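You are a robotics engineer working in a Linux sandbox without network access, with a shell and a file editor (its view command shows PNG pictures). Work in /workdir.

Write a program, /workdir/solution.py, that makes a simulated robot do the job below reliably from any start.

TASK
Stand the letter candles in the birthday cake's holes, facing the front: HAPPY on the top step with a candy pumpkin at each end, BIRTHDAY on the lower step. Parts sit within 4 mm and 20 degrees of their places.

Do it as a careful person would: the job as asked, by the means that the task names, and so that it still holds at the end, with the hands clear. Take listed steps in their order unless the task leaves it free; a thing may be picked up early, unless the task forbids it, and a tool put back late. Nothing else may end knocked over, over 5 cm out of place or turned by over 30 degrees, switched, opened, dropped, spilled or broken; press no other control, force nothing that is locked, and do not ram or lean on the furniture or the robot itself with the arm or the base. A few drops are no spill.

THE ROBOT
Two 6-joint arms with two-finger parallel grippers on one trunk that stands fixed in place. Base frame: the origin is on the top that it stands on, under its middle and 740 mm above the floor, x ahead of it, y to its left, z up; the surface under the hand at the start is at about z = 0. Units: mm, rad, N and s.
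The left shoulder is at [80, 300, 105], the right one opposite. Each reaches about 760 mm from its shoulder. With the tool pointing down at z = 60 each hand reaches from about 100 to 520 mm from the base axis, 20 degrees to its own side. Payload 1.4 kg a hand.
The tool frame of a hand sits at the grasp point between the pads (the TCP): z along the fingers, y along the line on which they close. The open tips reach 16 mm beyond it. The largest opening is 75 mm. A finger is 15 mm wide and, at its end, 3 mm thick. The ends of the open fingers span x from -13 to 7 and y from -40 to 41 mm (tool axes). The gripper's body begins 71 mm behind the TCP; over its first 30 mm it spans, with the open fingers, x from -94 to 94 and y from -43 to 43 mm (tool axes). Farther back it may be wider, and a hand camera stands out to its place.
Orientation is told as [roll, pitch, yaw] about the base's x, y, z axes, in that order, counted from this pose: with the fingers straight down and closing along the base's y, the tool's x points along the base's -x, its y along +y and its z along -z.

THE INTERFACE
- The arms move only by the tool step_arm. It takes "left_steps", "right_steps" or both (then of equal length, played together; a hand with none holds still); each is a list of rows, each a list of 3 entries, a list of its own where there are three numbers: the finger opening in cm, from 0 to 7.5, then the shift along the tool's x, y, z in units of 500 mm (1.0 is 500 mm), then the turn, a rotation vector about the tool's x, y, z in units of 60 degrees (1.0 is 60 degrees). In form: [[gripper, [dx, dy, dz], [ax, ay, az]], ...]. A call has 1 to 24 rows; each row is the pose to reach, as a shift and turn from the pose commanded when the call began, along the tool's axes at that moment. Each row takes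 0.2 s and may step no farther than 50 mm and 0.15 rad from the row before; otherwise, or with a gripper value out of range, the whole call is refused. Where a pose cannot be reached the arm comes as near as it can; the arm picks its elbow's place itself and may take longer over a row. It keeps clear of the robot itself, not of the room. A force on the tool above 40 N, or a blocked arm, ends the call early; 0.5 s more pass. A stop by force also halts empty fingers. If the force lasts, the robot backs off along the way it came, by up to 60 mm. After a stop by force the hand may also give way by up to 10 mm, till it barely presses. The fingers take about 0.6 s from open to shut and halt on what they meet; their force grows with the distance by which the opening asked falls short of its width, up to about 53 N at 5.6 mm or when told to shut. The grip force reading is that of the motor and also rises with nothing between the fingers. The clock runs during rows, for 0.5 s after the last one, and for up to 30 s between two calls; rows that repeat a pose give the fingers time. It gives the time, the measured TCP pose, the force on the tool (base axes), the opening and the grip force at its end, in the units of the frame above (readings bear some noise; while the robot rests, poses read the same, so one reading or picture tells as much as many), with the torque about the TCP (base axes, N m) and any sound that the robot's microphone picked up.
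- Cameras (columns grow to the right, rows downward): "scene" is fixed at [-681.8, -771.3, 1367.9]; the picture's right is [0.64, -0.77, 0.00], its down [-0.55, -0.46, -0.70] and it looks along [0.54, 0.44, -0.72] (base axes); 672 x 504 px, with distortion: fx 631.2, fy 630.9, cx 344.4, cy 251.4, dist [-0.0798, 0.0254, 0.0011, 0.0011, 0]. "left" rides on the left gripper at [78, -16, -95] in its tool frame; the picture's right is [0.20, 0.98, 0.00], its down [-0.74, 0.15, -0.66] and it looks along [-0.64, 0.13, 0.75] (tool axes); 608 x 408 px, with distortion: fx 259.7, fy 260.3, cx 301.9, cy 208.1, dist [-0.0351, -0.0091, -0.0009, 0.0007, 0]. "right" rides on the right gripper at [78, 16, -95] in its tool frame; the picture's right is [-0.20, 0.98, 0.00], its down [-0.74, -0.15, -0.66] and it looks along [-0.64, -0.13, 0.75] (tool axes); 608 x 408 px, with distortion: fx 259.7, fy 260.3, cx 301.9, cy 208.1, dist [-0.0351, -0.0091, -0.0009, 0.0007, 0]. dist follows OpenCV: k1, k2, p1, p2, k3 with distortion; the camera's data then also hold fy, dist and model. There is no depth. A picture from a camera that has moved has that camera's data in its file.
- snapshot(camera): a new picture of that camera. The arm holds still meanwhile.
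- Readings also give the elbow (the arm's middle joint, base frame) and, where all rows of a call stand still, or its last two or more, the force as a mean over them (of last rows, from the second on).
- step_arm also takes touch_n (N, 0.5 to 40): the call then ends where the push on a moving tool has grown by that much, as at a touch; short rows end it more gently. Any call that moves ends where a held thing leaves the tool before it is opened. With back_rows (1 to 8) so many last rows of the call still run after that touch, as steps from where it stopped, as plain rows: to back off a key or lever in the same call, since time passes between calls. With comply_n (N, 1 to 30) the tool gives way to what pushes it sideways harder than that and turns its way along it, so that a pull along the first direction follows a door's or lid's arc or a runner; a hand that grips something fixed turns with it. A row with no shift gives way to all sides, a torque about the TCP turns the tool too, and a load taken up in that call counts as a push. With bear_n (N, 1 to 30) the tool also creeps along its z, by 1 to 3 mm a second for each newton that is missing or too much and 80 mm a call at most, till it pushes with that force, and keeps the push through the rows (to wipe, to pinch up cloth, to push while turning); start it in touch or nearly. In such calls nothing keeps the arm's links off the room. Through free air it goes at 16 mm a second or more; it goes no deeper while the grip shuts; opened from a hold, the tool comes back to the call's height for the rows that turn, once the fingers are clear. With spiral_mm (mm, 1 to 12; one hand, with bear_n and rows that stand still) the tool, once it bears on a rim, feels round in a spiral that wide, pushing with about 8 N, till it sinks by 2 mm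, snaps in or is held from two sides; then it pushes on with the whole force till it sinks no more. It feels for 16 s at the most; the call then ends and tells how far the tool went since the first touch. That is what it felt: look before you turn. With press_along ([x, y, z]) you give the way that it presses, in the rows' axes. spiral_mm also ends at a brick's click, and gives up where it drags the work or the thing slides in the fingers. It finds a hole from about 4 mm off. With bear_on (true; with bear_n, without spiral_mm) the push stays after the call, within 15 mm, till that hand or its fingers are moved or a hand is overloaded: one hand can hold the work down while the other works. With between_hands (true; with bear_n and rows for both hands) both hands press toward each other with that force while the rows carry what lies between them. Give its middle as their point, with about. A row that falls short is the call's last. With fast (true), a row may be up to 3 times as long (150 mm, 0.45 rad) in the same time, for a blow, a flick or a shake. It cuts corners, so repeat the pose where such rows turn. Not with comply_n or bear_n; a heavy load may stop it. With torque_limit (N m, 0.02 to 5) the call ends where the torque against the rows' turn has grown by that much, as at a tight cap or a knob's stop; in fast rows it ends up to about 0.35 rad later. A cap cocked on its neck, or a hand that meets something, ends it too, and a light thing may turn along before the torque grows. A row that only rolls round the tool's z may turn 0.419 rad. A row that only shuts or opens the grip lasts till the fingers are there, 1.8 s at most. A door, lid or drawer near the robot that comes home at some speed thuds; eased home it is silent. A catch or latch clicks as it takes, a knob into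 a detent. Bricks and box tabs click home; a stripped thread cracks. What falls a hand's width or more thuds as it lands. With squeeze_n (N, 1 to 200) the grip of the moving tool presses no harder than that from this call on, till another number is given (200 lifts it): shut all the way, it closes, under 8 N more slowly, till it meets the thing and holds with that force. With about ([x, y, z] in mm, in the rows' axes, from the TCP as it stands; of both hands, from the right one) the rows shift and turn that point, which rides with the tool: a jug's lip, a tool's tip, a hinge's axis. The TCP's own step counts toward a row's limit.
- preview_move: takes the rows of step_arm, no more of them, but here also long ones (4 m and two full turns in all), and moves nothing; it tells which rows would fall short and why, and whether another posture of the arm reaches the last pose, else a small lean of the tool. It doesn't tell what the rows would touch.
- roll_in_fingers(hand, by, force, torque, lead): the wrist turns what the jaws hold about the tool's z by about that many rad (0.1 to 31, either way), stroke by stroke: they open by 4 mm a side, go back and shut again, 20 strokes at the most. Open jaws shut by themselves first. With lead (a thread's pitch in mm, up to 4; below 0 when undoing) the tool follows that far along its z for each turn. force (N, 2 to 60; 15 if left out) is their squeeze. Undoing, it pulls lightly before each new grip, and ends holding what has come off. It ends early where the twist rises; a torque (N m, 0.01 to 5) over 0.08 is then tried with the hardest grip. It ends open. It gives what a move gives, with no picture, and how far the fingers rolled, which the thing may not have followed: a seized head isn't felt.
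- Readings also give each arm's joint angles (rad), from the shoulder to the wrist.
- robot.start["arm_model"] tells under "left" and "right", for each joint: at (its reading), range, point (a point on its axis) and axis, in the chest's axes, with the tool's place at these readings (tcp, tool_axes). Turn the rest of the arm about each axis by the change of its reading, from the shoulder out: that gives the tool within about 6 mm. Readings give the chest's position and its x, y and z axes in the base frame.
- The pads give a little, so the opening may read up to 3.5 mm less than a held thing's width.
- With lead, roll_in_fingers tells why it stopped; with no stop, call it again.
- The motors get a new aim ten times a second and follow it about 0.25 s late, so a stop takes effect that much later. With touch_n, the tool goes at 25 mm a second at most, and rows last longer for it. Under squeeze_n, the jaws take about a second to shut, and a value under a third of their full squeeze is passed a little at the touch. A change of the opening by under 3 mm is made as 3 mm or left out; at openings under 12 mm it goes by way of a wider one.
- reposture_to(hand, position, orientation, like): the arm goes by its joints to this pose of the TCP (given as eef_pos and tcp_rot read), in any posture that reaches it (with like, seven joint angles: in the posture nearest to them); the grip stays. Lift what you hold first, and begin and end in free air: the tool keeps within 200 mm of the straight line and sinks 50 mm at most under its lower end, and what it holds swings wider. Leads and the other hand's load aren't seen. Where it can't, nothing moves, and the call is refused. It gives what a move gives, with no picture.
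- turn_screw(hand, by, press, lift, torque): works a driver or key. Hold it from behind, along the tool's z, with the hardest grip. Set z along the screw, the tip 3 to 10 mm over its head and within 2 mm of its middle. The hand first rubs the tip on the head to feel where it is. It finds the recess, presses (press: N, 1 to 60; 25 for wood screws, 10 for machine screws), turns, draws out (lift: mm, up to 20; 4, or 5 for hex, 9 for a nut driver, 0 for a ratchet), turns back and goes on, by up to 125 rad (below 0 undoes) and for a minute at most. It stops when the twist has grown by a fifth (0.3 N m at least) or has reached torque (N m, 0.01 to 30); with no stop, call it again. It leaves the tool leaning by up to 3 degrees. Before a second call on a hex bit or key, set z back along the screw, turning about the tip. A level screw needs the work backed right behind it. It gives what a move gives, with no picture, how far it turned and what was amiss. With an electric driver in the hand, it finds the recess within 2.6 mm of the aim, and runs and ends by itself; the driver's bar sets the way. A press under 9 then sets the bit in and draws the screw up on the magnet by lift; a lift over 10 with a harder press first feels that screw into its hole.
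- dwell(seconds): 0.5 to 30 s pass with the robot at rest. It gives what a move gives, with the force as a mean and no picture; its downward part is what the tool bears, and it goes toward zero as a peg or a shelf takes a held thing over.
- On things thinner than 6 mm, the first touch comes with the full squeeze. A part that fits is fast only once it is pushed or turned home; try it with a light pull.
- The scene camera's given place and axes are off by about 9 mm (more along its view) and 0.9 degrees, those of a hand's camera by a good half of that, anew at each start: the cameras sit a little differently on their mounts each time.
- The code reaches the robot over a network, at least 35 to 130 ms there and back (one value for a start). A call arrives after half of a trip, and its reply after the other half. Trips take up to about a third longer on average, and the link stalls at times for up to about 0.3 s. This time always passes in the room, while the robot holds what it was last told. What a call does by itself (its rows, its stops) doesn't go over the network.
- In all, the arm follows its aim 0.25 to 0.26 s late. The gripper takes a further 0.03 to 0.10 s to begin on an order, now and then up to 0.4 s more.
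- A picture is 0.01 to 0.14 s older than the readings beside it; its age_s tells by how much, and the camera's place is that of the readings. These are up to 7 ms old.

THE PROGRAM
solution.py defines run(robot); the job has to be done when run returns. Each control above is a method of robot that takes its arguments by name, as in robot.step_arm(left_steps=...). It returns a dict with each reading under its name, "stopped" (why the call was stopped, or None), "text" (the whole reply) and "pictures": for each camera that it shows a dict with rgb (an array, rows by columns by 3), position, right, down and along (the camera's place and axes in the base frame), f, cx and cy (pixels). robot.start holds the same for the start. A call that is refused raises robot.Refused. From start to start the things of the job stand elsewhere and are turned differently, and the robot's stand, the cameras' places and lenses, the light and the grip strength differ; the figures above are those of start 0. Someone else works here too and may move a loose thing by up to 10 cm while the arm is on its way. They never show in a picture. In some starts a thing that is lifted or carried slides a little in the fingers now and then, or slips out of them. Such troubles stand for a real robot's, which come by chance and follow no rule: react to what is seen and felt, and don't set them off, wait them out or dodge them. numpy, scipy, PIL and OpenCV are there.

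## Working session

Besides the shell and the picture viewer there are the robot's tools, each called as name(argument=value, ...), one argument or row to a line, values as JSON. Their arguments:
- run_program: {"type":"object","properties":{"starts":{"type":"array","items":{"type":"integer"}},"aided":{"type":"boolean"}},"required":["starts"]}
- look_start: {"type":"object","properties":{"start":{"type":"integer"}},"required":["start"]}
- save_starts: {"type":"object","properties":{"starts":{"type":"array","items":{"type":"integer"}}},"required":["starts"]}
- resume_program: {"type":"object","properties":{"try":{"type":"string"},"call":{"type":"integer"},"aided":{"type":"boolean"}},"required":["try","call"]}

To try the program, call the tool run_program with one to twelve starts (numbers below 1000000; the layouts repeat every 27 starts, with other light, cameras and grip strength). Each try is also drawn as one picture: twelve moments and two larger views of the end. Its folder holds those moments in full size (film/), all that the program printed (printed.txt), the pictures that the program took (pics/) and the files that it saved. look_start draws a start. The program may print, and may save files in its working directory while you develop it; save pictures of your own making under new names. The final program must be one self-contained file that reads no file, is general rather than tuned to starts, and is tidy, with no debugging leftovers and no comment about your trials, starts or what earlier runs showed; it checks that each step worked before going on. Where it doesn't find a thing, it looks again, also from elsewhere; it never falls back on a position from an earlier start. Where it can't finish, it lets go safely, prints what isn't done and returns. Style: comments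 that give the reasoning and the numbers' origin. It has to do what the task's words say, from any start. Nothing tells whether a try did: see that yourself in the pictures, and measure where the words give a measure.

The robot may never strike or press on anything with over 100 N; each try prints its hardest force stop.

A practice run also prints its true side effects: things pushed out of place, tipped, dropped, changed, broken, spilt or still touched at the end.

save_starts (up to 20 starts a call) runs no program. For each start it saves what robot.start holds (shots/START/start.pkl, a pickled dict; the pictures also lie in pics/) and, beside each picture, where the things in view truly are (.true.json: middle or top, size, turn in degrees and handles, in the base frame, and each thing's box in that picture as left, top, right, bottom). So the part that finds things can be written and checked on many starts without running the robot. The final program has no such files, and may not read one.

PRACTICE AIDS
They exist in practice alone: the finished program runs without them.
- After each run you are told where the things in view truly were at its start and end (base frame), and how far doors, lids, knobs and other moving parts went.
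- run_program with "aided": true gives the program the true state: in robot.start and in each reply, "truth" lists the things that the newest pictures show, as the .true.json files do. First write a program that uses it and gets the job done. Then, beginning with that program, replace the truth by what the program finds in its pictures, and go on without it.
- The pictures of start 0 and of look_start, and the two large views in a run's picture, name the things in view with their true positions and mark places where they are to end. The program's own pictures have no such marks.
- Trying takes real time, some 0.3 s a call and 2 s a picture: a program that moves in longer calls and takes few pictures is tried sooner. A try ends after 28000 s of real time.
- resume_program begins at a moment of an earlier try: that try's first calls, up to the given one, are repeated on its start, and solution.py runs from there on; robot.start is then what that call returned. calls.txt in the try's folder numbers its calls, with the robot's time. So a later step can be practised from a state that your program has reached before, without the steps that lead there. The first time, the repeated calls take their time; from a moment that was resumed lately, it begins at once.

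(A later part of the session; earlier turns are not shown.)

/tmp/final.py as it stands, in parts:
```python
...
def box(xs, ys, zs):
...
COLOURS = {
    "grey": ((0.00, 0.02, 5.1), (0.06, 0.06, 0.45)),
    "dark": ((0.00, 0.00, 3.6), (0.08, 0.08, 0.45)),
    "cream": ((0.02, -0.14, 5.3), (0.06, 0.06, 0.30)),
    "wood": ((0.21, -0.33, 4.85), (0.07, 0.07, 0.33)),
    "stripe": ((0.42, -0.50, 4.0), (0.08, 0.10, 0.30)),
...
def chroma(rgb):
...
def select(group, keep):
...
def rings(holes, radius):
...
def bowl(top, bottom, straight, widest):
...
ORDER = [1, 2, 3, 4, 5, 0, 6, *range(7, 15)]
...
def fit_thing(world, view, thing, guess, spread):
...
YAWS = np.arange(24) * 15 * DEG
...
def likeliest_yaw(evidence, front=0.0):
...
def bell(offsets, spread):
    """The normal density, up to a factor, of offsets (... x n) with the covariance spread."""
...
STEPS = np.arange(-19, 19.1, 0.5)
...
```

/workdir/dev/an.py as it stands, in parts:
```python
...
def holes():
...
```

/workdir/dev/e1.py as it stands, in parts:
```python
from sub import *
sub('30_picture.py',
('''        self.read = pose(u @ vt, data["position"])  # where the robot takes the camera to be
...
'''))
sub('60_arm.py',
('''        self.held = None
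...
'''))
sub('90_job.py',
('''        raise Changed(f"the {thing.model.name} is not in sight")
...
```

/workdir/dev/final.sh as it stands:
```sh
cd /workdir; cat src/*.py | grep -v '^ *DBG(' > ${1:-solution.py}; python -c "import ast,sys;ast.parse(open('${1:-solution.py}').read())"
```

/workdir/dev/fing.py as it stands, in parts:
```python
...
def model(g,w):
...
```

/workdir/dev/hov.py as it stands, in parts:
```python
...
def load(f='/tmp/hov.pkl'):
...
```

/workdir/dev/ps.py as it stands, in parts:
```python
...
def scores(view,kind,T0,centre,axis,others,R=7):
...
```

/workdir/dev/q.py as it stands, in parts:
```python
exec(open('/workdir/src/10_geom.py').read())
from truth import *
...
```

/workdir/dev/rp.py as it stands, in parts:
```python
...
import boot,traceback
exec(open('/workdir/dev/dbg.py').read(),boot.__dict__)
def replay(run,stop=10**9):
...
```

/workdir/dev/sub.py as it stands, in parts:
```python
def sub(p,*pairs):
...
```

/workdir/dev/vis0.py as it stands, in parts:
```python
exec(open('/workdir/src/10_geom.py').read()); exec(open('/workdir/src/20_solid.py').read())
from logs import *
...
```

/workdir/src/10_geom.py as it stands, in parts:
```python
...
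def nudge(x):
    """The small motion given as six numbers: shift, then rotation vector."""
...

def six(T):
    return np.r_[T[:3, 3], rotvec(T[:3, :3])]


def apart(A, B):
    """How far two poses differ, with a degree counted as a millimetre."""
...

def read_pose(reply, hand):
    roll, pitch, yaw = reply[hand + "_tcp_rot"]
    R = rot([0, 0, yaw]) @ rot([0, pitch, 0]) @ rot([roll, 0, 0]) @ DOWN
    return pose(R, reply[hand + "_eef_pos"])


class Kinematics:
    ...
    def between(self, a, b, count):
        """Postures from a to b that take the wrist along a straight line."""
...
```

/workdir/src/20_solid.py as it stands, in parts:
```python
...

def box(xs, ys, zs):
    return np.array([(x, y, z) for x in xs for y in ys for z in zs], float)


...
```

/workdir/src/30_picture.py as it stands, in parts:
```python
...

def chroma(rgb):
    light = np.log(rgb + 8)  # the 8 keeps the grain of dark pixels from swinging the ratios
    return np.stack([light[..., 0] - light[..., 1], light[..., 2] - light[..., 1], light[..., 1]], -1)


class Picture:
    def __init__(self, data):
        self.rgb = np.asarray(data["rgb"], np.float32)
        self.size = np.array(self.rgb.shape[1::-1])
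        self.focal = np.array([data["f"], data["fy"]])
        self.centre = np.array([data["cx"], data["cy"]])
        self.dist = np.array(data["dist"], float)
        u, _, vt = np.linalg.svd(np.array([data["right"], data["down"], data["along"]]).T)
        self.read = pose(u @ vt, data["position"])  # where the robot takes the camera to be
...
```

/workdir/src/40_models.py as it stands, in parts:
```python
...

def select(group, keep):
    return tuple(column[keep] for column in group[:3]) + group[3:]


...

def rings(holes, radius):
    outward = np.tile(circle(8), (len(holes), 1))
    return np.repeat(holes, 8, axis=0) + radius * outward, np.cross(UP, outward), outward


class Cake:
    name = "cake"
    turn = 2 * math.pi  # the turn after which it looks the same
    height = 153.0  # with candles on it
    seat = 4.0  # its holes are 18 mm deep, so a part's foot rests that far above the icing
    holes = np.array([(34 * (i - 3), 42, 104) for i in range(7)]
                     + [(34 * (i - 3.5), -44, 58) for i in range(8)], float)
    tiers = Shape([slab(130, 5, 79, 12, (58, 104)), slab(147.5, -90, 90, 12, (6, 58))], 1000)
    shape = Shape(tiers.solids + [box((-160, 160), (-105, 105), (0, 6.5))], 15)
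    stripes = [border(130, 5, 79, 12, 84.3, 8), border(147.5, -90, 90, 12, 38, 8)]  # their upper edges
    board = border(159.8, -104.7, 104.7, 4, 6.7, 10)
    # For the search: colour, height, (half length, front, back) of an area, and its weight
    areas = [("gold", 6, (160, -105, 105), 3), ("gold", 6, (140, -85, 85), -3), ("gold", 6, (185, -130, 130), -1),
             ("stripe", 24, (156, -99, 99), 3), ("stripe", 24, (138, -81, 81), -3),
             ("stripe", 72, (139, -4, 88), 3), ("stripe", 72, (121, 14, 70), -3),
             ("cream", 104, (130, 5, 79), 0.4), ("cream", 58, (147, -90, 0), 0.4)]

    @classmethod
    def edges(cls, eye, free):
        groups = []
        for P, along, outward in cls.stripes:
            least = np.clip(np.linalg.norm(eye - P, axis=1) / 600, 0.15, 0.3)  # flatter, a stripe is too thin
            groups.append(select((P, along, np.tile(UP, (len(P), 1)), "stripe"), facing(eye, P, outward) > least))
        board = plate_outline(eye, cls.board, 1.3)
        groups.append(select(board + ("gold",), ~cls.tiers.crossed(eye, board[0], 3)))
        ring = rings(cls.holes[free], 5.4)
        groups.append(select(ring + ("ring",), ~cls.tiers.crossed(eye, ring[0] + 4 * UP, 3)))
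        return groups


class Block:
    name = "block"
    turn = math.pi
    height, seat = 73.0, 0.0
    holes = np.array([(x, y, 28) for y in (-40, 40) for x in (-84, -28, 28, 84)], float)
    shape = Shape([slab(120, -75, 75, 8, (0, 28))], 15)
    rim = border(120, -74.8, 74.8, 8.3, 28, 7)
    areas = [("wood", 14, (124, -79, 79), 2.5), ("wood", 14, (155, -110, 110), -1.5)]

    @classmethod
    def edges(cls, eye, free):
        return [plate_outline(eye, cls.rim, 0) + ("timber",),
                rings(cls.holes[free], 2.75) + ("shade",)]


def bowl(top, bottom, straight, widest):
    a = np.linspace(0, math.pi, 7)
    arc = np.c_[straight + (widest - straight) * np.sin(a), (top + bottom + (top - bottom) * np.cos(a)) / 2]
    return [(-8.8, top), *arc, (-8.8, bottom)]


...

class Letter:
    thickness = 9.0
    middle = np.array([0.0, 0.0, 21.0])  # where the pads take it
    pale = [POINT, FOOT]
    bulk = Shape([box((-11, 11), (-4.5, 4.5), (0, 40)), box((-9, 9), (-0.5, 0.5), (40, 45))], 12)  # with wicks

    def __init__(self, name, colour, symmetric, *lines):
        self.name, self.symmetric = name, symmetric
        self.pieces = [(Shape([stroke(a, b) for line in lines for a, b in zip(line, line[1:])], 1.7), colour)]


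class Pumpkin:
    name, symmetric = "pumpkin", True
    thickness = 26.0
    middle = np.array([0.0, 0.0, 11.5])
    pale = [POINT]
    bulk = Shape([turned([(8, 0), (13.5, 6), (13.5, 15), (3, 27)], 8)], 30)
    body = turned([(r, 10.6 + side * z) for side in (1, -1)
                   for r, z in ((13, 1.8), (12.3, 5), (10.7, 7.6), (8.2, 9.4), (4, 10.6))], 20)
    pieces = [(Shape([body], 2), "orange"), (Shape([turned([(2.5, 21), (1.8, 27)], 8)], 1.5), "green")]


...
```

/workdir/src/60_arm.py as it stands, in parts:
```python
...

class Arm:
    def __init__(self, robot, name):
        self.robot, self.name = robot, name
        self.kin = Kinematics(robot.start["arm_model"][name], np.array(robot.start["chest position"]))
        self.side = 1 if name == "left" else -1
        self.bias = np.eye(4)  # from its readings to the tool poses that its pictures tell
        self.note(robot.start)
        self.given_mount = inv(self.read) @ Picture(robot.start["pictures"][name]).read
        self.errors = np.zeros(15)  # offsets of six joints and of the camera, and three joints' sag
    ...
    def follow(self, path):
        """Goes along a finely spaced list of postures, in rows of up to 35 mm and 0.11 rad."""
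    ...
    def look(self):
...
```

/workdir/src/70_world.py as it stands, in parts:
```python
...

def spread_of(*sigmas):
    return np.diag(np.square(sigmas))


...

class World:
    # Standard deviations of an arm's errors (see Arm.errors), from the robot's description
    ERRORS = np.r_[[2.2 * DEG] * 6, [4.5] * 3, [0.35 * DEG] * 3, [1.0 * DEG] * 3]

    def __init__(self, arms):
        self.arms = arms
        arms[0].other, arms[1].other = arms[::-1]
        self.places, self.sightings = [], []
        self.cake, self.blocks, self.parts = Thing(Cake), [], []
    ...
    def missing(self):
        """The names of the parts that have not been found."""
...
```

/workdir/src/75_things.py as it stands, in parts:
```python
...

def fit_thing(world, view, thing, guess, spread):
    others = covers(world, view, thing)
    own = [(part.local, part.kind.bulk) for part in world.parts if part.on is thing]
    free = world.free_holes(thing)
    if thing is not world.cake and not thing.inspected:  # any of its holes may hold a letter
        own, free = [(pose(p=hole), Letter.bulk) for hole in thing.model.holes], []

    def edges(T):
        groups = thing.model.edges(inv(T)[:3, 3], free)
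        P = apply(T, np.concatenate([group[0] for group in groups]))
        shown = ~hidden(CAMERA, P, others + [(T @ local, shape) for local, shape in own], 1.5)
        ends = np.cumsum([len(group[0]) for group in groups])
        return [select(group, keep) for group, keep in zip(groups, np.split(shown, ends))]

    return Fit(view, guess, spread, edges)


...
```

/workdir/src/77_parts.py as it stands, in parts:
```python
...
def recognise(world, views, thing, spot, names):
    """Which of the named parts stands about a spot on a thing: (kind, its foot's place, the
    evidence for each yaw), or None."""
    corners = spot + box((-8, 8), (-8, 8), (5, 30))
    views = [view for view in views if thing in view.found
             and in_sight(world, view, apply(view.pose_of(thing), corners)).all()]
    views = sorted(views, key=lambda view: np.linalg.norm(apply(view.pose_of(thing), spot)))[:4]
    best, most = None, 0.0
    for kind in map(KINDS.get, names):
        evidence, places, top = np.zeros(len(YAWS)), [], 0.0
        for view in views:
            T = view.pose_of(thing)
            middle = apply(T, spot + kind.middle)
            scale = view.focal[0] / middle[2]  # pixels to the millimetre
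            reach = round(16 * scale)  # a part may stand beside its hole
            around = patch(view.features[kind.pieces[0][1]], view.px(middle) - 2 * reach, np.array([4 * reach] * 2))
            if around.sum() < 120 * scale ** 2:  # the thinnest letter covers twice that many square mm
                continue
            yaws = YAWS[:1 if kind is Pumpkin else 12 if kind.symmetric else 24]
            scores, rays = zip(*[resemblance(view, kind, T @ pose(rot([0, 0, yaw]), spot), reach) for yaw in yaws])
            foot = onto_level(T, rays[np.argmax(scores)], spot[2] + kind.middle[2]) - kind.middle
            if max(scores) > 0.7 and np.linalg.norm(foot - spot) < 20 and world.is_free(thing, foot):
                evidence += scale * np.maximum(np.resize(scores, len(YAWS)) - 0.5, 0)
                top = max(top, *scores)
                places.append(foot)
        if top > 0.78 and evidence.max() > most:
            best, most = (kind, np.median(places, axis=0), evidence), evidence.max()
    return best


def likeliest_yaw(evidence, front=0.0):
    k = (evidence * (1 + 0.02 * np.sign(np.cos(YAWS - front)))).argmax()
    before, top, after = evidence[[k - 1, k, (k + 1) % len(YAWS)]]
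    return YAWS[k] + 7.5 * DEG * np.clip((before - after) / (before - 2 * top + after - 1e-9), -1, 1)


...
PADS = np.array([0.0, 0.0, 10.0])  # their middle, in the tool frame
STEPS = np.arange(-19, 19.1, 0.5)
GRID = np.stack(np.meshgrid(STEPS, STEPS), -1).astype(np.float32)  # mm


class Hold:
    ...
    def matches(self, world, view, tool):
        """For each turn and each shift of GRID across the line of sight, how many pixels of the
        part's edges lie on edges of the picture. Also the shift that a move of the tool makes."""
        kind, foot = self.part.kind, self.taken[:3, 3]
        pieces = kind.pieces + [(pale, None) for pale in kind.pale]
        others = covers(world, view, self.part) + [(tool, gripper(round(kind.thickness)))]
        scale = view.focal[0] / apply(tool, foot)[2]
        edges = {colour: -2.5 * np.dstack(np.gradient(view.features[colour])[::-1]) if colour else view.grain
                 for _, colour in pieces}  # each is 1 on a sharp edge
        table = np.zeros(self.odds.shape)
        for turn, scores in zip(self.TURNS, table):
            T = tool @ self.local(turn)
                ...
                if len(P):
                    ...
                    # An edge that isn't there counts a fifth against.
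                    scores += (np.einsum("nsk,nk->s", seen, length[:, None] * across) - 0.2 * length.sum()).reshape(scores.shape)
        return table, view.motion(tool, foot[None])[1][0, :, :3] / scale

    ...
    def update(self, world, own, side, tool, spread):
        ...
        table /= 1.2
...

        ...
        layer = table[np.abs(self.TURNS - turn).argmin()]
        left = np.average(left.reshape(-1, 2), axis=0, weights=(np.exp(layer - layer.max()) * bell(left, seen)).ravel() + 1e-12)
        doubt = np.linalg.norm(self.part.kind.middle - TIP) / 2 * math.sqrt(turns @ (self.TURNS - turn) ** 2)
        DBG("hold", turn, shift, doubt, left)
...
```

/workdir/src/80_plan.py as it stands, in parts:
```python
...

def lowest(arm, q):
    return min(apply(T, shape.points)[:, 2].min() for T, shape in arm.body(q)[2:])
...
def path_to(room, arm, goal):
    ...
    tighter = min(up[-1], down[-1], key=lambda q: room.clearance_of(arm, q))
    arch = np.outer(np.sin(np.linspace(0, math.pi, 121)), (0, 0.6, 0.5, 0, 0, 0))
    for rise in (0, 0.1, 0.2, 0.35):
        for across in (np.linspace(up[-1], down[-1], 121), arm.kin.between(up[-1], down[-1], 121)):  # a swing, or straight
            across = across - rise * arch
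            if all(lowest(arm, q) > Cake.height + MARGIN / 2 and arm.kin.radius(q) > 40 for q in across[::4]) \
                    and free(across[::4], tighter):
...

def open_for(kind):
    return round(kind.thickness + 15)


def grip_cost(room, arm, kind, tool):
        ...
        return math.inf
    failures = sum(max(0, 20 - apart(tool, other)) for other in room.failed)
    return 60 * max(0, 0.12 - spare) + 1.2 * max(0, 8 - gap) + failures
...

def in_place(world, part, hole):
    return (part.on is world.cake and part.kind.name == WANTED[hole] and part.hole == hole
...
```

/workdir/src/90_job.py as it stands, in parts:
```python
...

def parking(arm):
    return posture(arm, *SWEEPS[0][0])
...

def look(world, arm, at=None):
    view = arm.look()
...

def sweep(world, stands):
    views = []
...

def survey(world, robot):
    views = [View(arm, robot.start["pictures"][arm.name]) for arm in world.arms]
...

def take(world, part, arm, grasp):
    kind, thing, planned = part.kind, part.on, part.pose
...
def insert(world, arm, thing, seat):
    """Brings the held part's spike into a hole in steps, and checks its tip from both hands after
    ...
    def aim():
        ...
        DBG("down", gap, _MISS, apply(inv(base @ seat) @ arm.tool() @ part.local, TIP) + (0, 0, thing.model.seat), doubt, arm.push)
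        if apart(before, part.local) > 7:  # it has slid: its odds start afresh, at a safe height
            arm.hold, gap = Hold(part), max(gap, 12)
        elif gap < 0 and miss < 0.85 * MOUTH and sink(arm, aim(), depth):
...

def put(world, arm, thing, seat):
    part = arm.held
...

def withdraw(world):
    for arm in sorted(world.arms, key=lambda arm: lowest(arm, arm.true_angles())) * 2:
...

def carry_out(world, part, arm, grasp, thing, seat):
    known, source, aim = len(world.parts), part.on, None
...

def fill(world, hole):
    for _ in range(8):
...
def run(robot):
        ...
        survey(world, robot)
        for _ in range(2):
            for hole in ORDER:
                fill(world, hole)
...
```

```bash
cd /workdir/dev; cat > /tmp/e7.py <<'E'
import sys; sys.path.insert(0,'/workdir/dev')
from sub import *
def doc(p,head,text):
    ind=' '*(len(head)-len(head.lstrip())+4)
    sub(p,(head+'\n',head+'\n'+ind+'"""'+text+'"""\n'))
sub('77_parts.py',
('''                    scores += (np.einsum("nsk,nk->s", seen, length[:, None] * across) - 0.2 * length.sum()).reshape(scores.shape)
''','''                    met = np.einsum("nsk,nk->s", seen, length[:, None] * across).reshape(scores.shape)
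                    scores += met - 0.2 * length.sum()
'''),
('''        left = np.average(left.reshape(-1, 2), axis=0, weights=(np.exp(layer - layer.max()) * bell(left, seen)).ravel() + 1e-12)
''','''        weights = np.exp(layer - layer.max()) * bell(left, seen) + 1e-12
        left = np.average(left.reshape(-1, 2), axis=0, weights=weights.ravel())
'''),
('''STEPS = np.arange(-19, 19.1, 0.5)
GRID = np.stack(np.meshgrid(STEPS, STEPS), -1).astype(np.float32)  # mm
''','''STEPS = np.arange(-19, 19.1, 0.5)  # mm; a letter's top lies 19 mm over the pads' middle
GRID = np.stack(np.meshgrid(STEPS, STEPS), -1).astype(np.float32)
'''),
('''            if max(scores) > 0.7 and''','''            # The right part scores about 0.9; one of a like colour stays under 0.7.
            if max(scores) > 0.7 and''') if 0 else ('            yaws = YAWS[:1','            yaws = YAWS[:1'))
sub('80_plan.py',('''        for across in (np.linspace(up[-1], down[-1], 121), arm.kin.between(up[-1], down[-1], 121)):  # a swing, or straight
            across = across - rise * arch
''','''        for across in (swing - rise * arch, straight - rise * arch):
'''),
('''    arch = np.outer(''','''    swing, straight = np.linspace(up[-1], down[-1], 121), arm.kin.between(up[-1], down[-1], 121)
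    arch = np.outer('''),
('''    return round(kind.thickness + 15)
''','''    return round(kind.thickness + 15)
'''),
('''    failures = sum(''','''    # A move costs 10. As much is added near a joint's end, for a narrow gap, or where a try failed.
    failures = sum('''))
doc('10_geom.py','def six(T):','A pose as six numbers: the reverse of nudge.')
doc('10_geom.py','def read_pose(reply, hand):',"The tool's pose as a reply gives it.")
doc('20_solid.py','def box(xs, ys, zs):','All points with these coordinates.')
doc('30_picture.py','class Picture:',"A camera's picture with its lens model. Points are given in the camera's frame.")
doc('30_picture.py','def chroma(rgb):','Colours in the form of COLOURS; the ratios stay the same in light and shade.')
doc('40_models.py','def select(group, keep):','Some of the points of a group of edges (see Fit).')
doc('40_models.py','def rings(holes, radius):','Edge points on a level circle round each hole.')
doc('40_models.py','def bowl(top, bottom, straight, widest):',"The middle line of a letter's round part, from its stem and back to it.")
doc('40_models.py','class Cake:','Two steps on a gold board: seven holes in the top one, eight in the lower one.')
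doc('40_models.py','class Block:','A wooden block, in whose eight holes the parts are supplied.')
doc('40_models.py','class Letter:','A candle, given by the lines that its strokes follow. Its origin is the middle of its foot.')
doc('40_models.py','class Pumpkin:','Round, so it has no front.')
doc('60_arm.py','class Arm:',"Poses are those at which the tool truly stands, as far as its errors are known, except read and aim.")
doc('70_world.py','def spread_of(*sigmas):','The covariance of independent errors with these standard deviations.')
doc('70_world.py','class World:','The things, the parts, and the sightings from which their places follow.')
doc('75_things.py','def fit_thing(world, view, thing, guess, spread):','Fits the cake or a block by those of its edges that nothing known hides.')
doc('77_parts.py','def likeliest_yaw(evidence, front=0.0):','The peak of the evidence, between the steps of YAWS. Of two equal ones, that nearer to front.')
doc('80_plan.py','def lowest(arm, q):','The height of the lowest point of the hand and its load.')
doc('80_plan.py','def open_for(kind):',"Room for the tool's error on each side, with the fingers still clear of the next row of holes.")
doc('80_plan.py','def in_place(world, part, hole):',"Of the 20 degrees that a letter may be turned, 4 are left for the error of measuring it.")
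doc('90_job.py','def parking(arm):','A posture high up on its own side, clear of the cake and of the other arm.')
doc('90_job.py','def look(world, arm, at=None):','Takes a picture and finds the known things in it, above all the one that it is aimed at.')
doc('90_job.py','def sweep(world, stands):','Both arms search the table from these postures.')
doc('90_job.py','def survey(world, robot):','Finds the cake, the blocks and all parts; from other places too, if one sweep leaves any missing.')
doc('90_job.py','def take(world, part, arm, grasp):','Grips a standing part and draws it straight up out of its hole.')
doc('90_job.py','def put(world, arm, thing, seat):','Stands the held part in a hole, and checks that it shows there once the hand is away.')
doc('90_job.py','def withdraw(world):',"Parks both arms, the lower one first, and twice over in case one was in the other's way.")
doc('90_job.py','def carry_out(world, part, arm, grasp, thing, seat):','One move of a part. If it fails, the next plan shuns the pose at which it did.')
doc('90_job.py','def fill(world, hole):','Fills one hole of the cake if it can, and ends with empty hands. A route takes three moves at the most.')
sub('90_job.py',('''        for _ in range(2):
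            for hole in ORDER:''','''        for _ in range(2):  # a second round for what the check finds amiss
            for hole in ORDER:'''),
('''        if apart(before, part.local) > 7:  # it has slid: its odds start afresh, at a safe height
''','''        # The tip is aimed from 5 mm over the rim, then checked 2 mm inside it. Where the sight of it
        # leaves doubt, the other hand tries another place. The demand eases a little with each try.
        if apart(before, part.local) > 7:  # it has slid: its odds start afresh, at a safe height
'''))
E
python /tmp/e7.py; sh final.sh /tmp/final.py; awk 'length>120{print FILENAME": "FNR": "length}' /tmp/final.py; sh build.sh;  sed -n '/^def sink/,/^def put/p' /tmp/final.py; OMP_NUM_THREADS=1 timeout 500 python rp.py 024_start112 70 2>&1 | grep -v look | tail -5 | cut -c1-150
```

```text
def sink(arm, tool, depth):
    """Lets the spike down from the mouth of its hole, and tells whether it got to the bottom. It ends
    3 mm short, and the part drops the rest, so that the hand never presses on the cake."""
    for height in np.linspace(depth - 5, 3, 5):
        arm.steer(raised(tool, height), apply(arm.held.local, TIP), 2.0, tries=1)
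        # Friction alone reads up to 4.5 N on the way down, and each millimetre of a blocked step adds 1.5 N.
        if arm.push > 5.5:
            return height < 7
    return True


def insert(world, arm, thing, seat):
    """Brings the held part's spike into a hole in steps, and checks its tip from both hands after
    each, as the icing must not be pricked. Gives the tool's pose with the part in its seat."""
    part, planned = arm.held, thing.pose @ seat @ inv(arm.held.local)
    depth, tried = SPIKE - thing.model.seat, []
    base = seen_pose(overlook(world, arm, thing, planned), thing)

    def aim():
        if apart(thing.pose @ seat @ inv(part.local), planned) > 15:
            raise Trouble(f"the {thing.model.name} has been moved, or the {part.kind.name} has slid")
        return base @ seat @ inv(part.local)

    aim()
    if not watch(world, arm, thing, seat, tried):
        raise Trouble(f"the {arm.other.name} hand finds no place to watch from")
    gap = 22  # from the tip down to the hole's rim; at first as much as a part can slide and still be held
    for T in stages(arm, raised(aim(), depth + gap), thing.model.height)[::-1][:-2]:
        arm.steer(T, apply(part.local, TIP), 2.0, tries=2)
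    for count in range(12):
        for height in [2] * (gap < 0) + [gap]:  # friction swerves the tool most as it sets off
            arm.steer(raised(aim(), depth + height), apply(part.local, TIP), MOUTH / 4)
        own, side = look(world, arm, thing), look(world, arm.other, thing)
        if thing not in side.found:
            raise Trouble(f"the {thing.model.name} is out of sight")
        before = part.local
        base, doubt = sight(world, own, side, thing)
        miss = np.linalg.norm(apply(inv(base @ seat) @ arm.tool() @ part.local, TIP)[:2])
        # The tip is aimed from 5 mm over the rim, then checked 2 mm inside it. Where the sight of it
        # leaves doubt, the other hand tries another place. The demand eases a little with each try.
        if apart(before, part.local) > 7:  # it has slid: its odds start afresh, at a safe height
            arm.hold, gap = Hold(part), max(gap, 12)
        elif gap < 0 and miss < 0.85 * MOUTH and sink(arm, aim(), depth):
            return aim()
        elif not (gap == 5 and doubt > 1.4 and len(tried) < 3 and watch(world, arm, thing, seat, tried)):
            gap = -2 if gap == 5 and miss < (0.45 + 0.02 * count) * MOUTH else 5
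    raise Trouble(f"the {part.kind.name} could not be lined up with its hole")


def put(world, arm, thing, seat):
    confirm H 79/89 [ 0.8  0.3 -0.3] [ 0.6  0.  -0.2]
[42]  closed width 8.4 miss [ 0.7 -0.  -0.5] y 0.0
[53] watch 291.2771534147364 [102.7 132.8 253.6]
      hold turn 0.9 shift [ 0.1 -1.8] left [-0.6 -0.2] [62] h22 steer [-0.9 -0.4  9.5] tip [ 0.8 -0.6 14.6] doubt 0.3 F -3.9
      hold turn 1.4 shift [ 0.2 -2. ] left [-0.6 -0.6] [68] h5 steer [-0.7 -1.1  0.3] tip [-0.3 -1.5  4.4] doubt 0.1 F 2.5
```

```bash
cd /workdir; ls; ls src dev; cat dev/build.sh dev/final.sh; wc -l src/*.py solution.py; ls runs | tail -30; free -m; ps aux --sort=-%mem | head -5
```

```text
dev
pics
runs
shots
solution.py
src
src_old14
src_old15
src_old18
src_old21
start0
view
dev:
an.py
an2.py
an3.py
base.py
bl.py
boot.pkl
boot.py
boot2.pkl
build.sh
cakeT.pkl
cakeobs.pkl
cakeposes.py
cam.py
cf.py
col.pkl
col0.py
ctx.py
dbg.py
e1.py
e2.py
e3.py
e4.py
e5.py
fin.py
final.sh
fing.pkl
fing.py
fits.pkl
fz.py
hits.py
hov.py
hs.py
hs2.py
hs3.py
hs4.py
hs5.py
hs6.py
logs.py
ls_truth.py
m1.py
m2.py
m3.py
m4.py
m5.py
m6.py
m7.py
m8.py
m9.py
mem.py
mf.py
mont.py
p1.py
p2.py
p3.py
pairs.py
pd.py
ph.py
ph2.py
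pics.py
pk.py
poses.pkl
pr.py
pr2.py
ps.py
ps2.py
q.py
reach.py
rings.py
rp.py
s1.py
sh.py
shapes.py
sl.py
sub.py
t1.py
t10.py
t11.py
t12.py
t13.py
t14.py
t2.py
t3.py
t4.py
t5.py
t6.py
t7.py
t8.py
t9.py
truth.py
vis0.py
wrap.py
x_probe.py

src:
10_geom.py
20_solid.py
30_picture.py
40_models.py
60_arm.py
70_world.py
75_things.py
77_parts.py
80_plan.py
90_job.py
cd /workdir; cat src/*.py dev/dbg.py $@ dev/wrap.py > solution.py; python -m pyflakes solution.py 2>/dev/null | head; python -c "import ast;ast.parse(open('solution.py').read())"
cd /workdir; cat src/*.py | grep -v '^ *DBG(' > ${1:-solution.py}; python -c "import ast,sys;ast.parse(open('${1:-solution.py}').read())"
   212 src/10_geom.py
   110 src/20_solid.py
   195 src/30_picture.py
   187 src/40_models.py
   179 src/60_arm.py
   126 src/70_world.py
   158 src/75_things.py
   232 src/77_parts.py
   242 src/80_plan.py
   353 src/90_job.py
  2051 solution.py
  4045 total
021_start21
021_start22
021_start23
021_start24
021_start5
021_start8
022_start106
022_start107
022_start81
022_start82
022_start83
022_start84
022_start85
022_start87
022_start88
022_start90
022_start91
022_start93
023_start106
023_start82
024_start108
024_start109
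024_start110
024_start111
024_start112
024_start117
024_start118
024_start120
024_start133
024_start134
               total        used        free      shared  buff/cache   available
Mem:            3984         363        3272          13         593        3621
Swap:              0           0           0
USER       PID %CPU %MEM    VSZ   RSS TTY      STAT START   TIME COMMAND
root         1  0.6  0.3  68380 14248 ?        S<Ll 08:01   4:47 /process_api --firecracker-init --addr 0.0.0.0:2024 --max-ws-buffer-size 32768 --block-local-connections --log-vsock-port 5002 --control-vsock-port 5001 --listen-vsock-port 2024 --tcp-readiness-only --auth-required
agent     2924  0.0  0.1   7112  4216 ?        R    20:13   0:00 ps aux --sort=-%mem
agent      448  0.0  0.0   6032  3524 ?        Ss   08:01   0:01 bash /dev/fd/3
```

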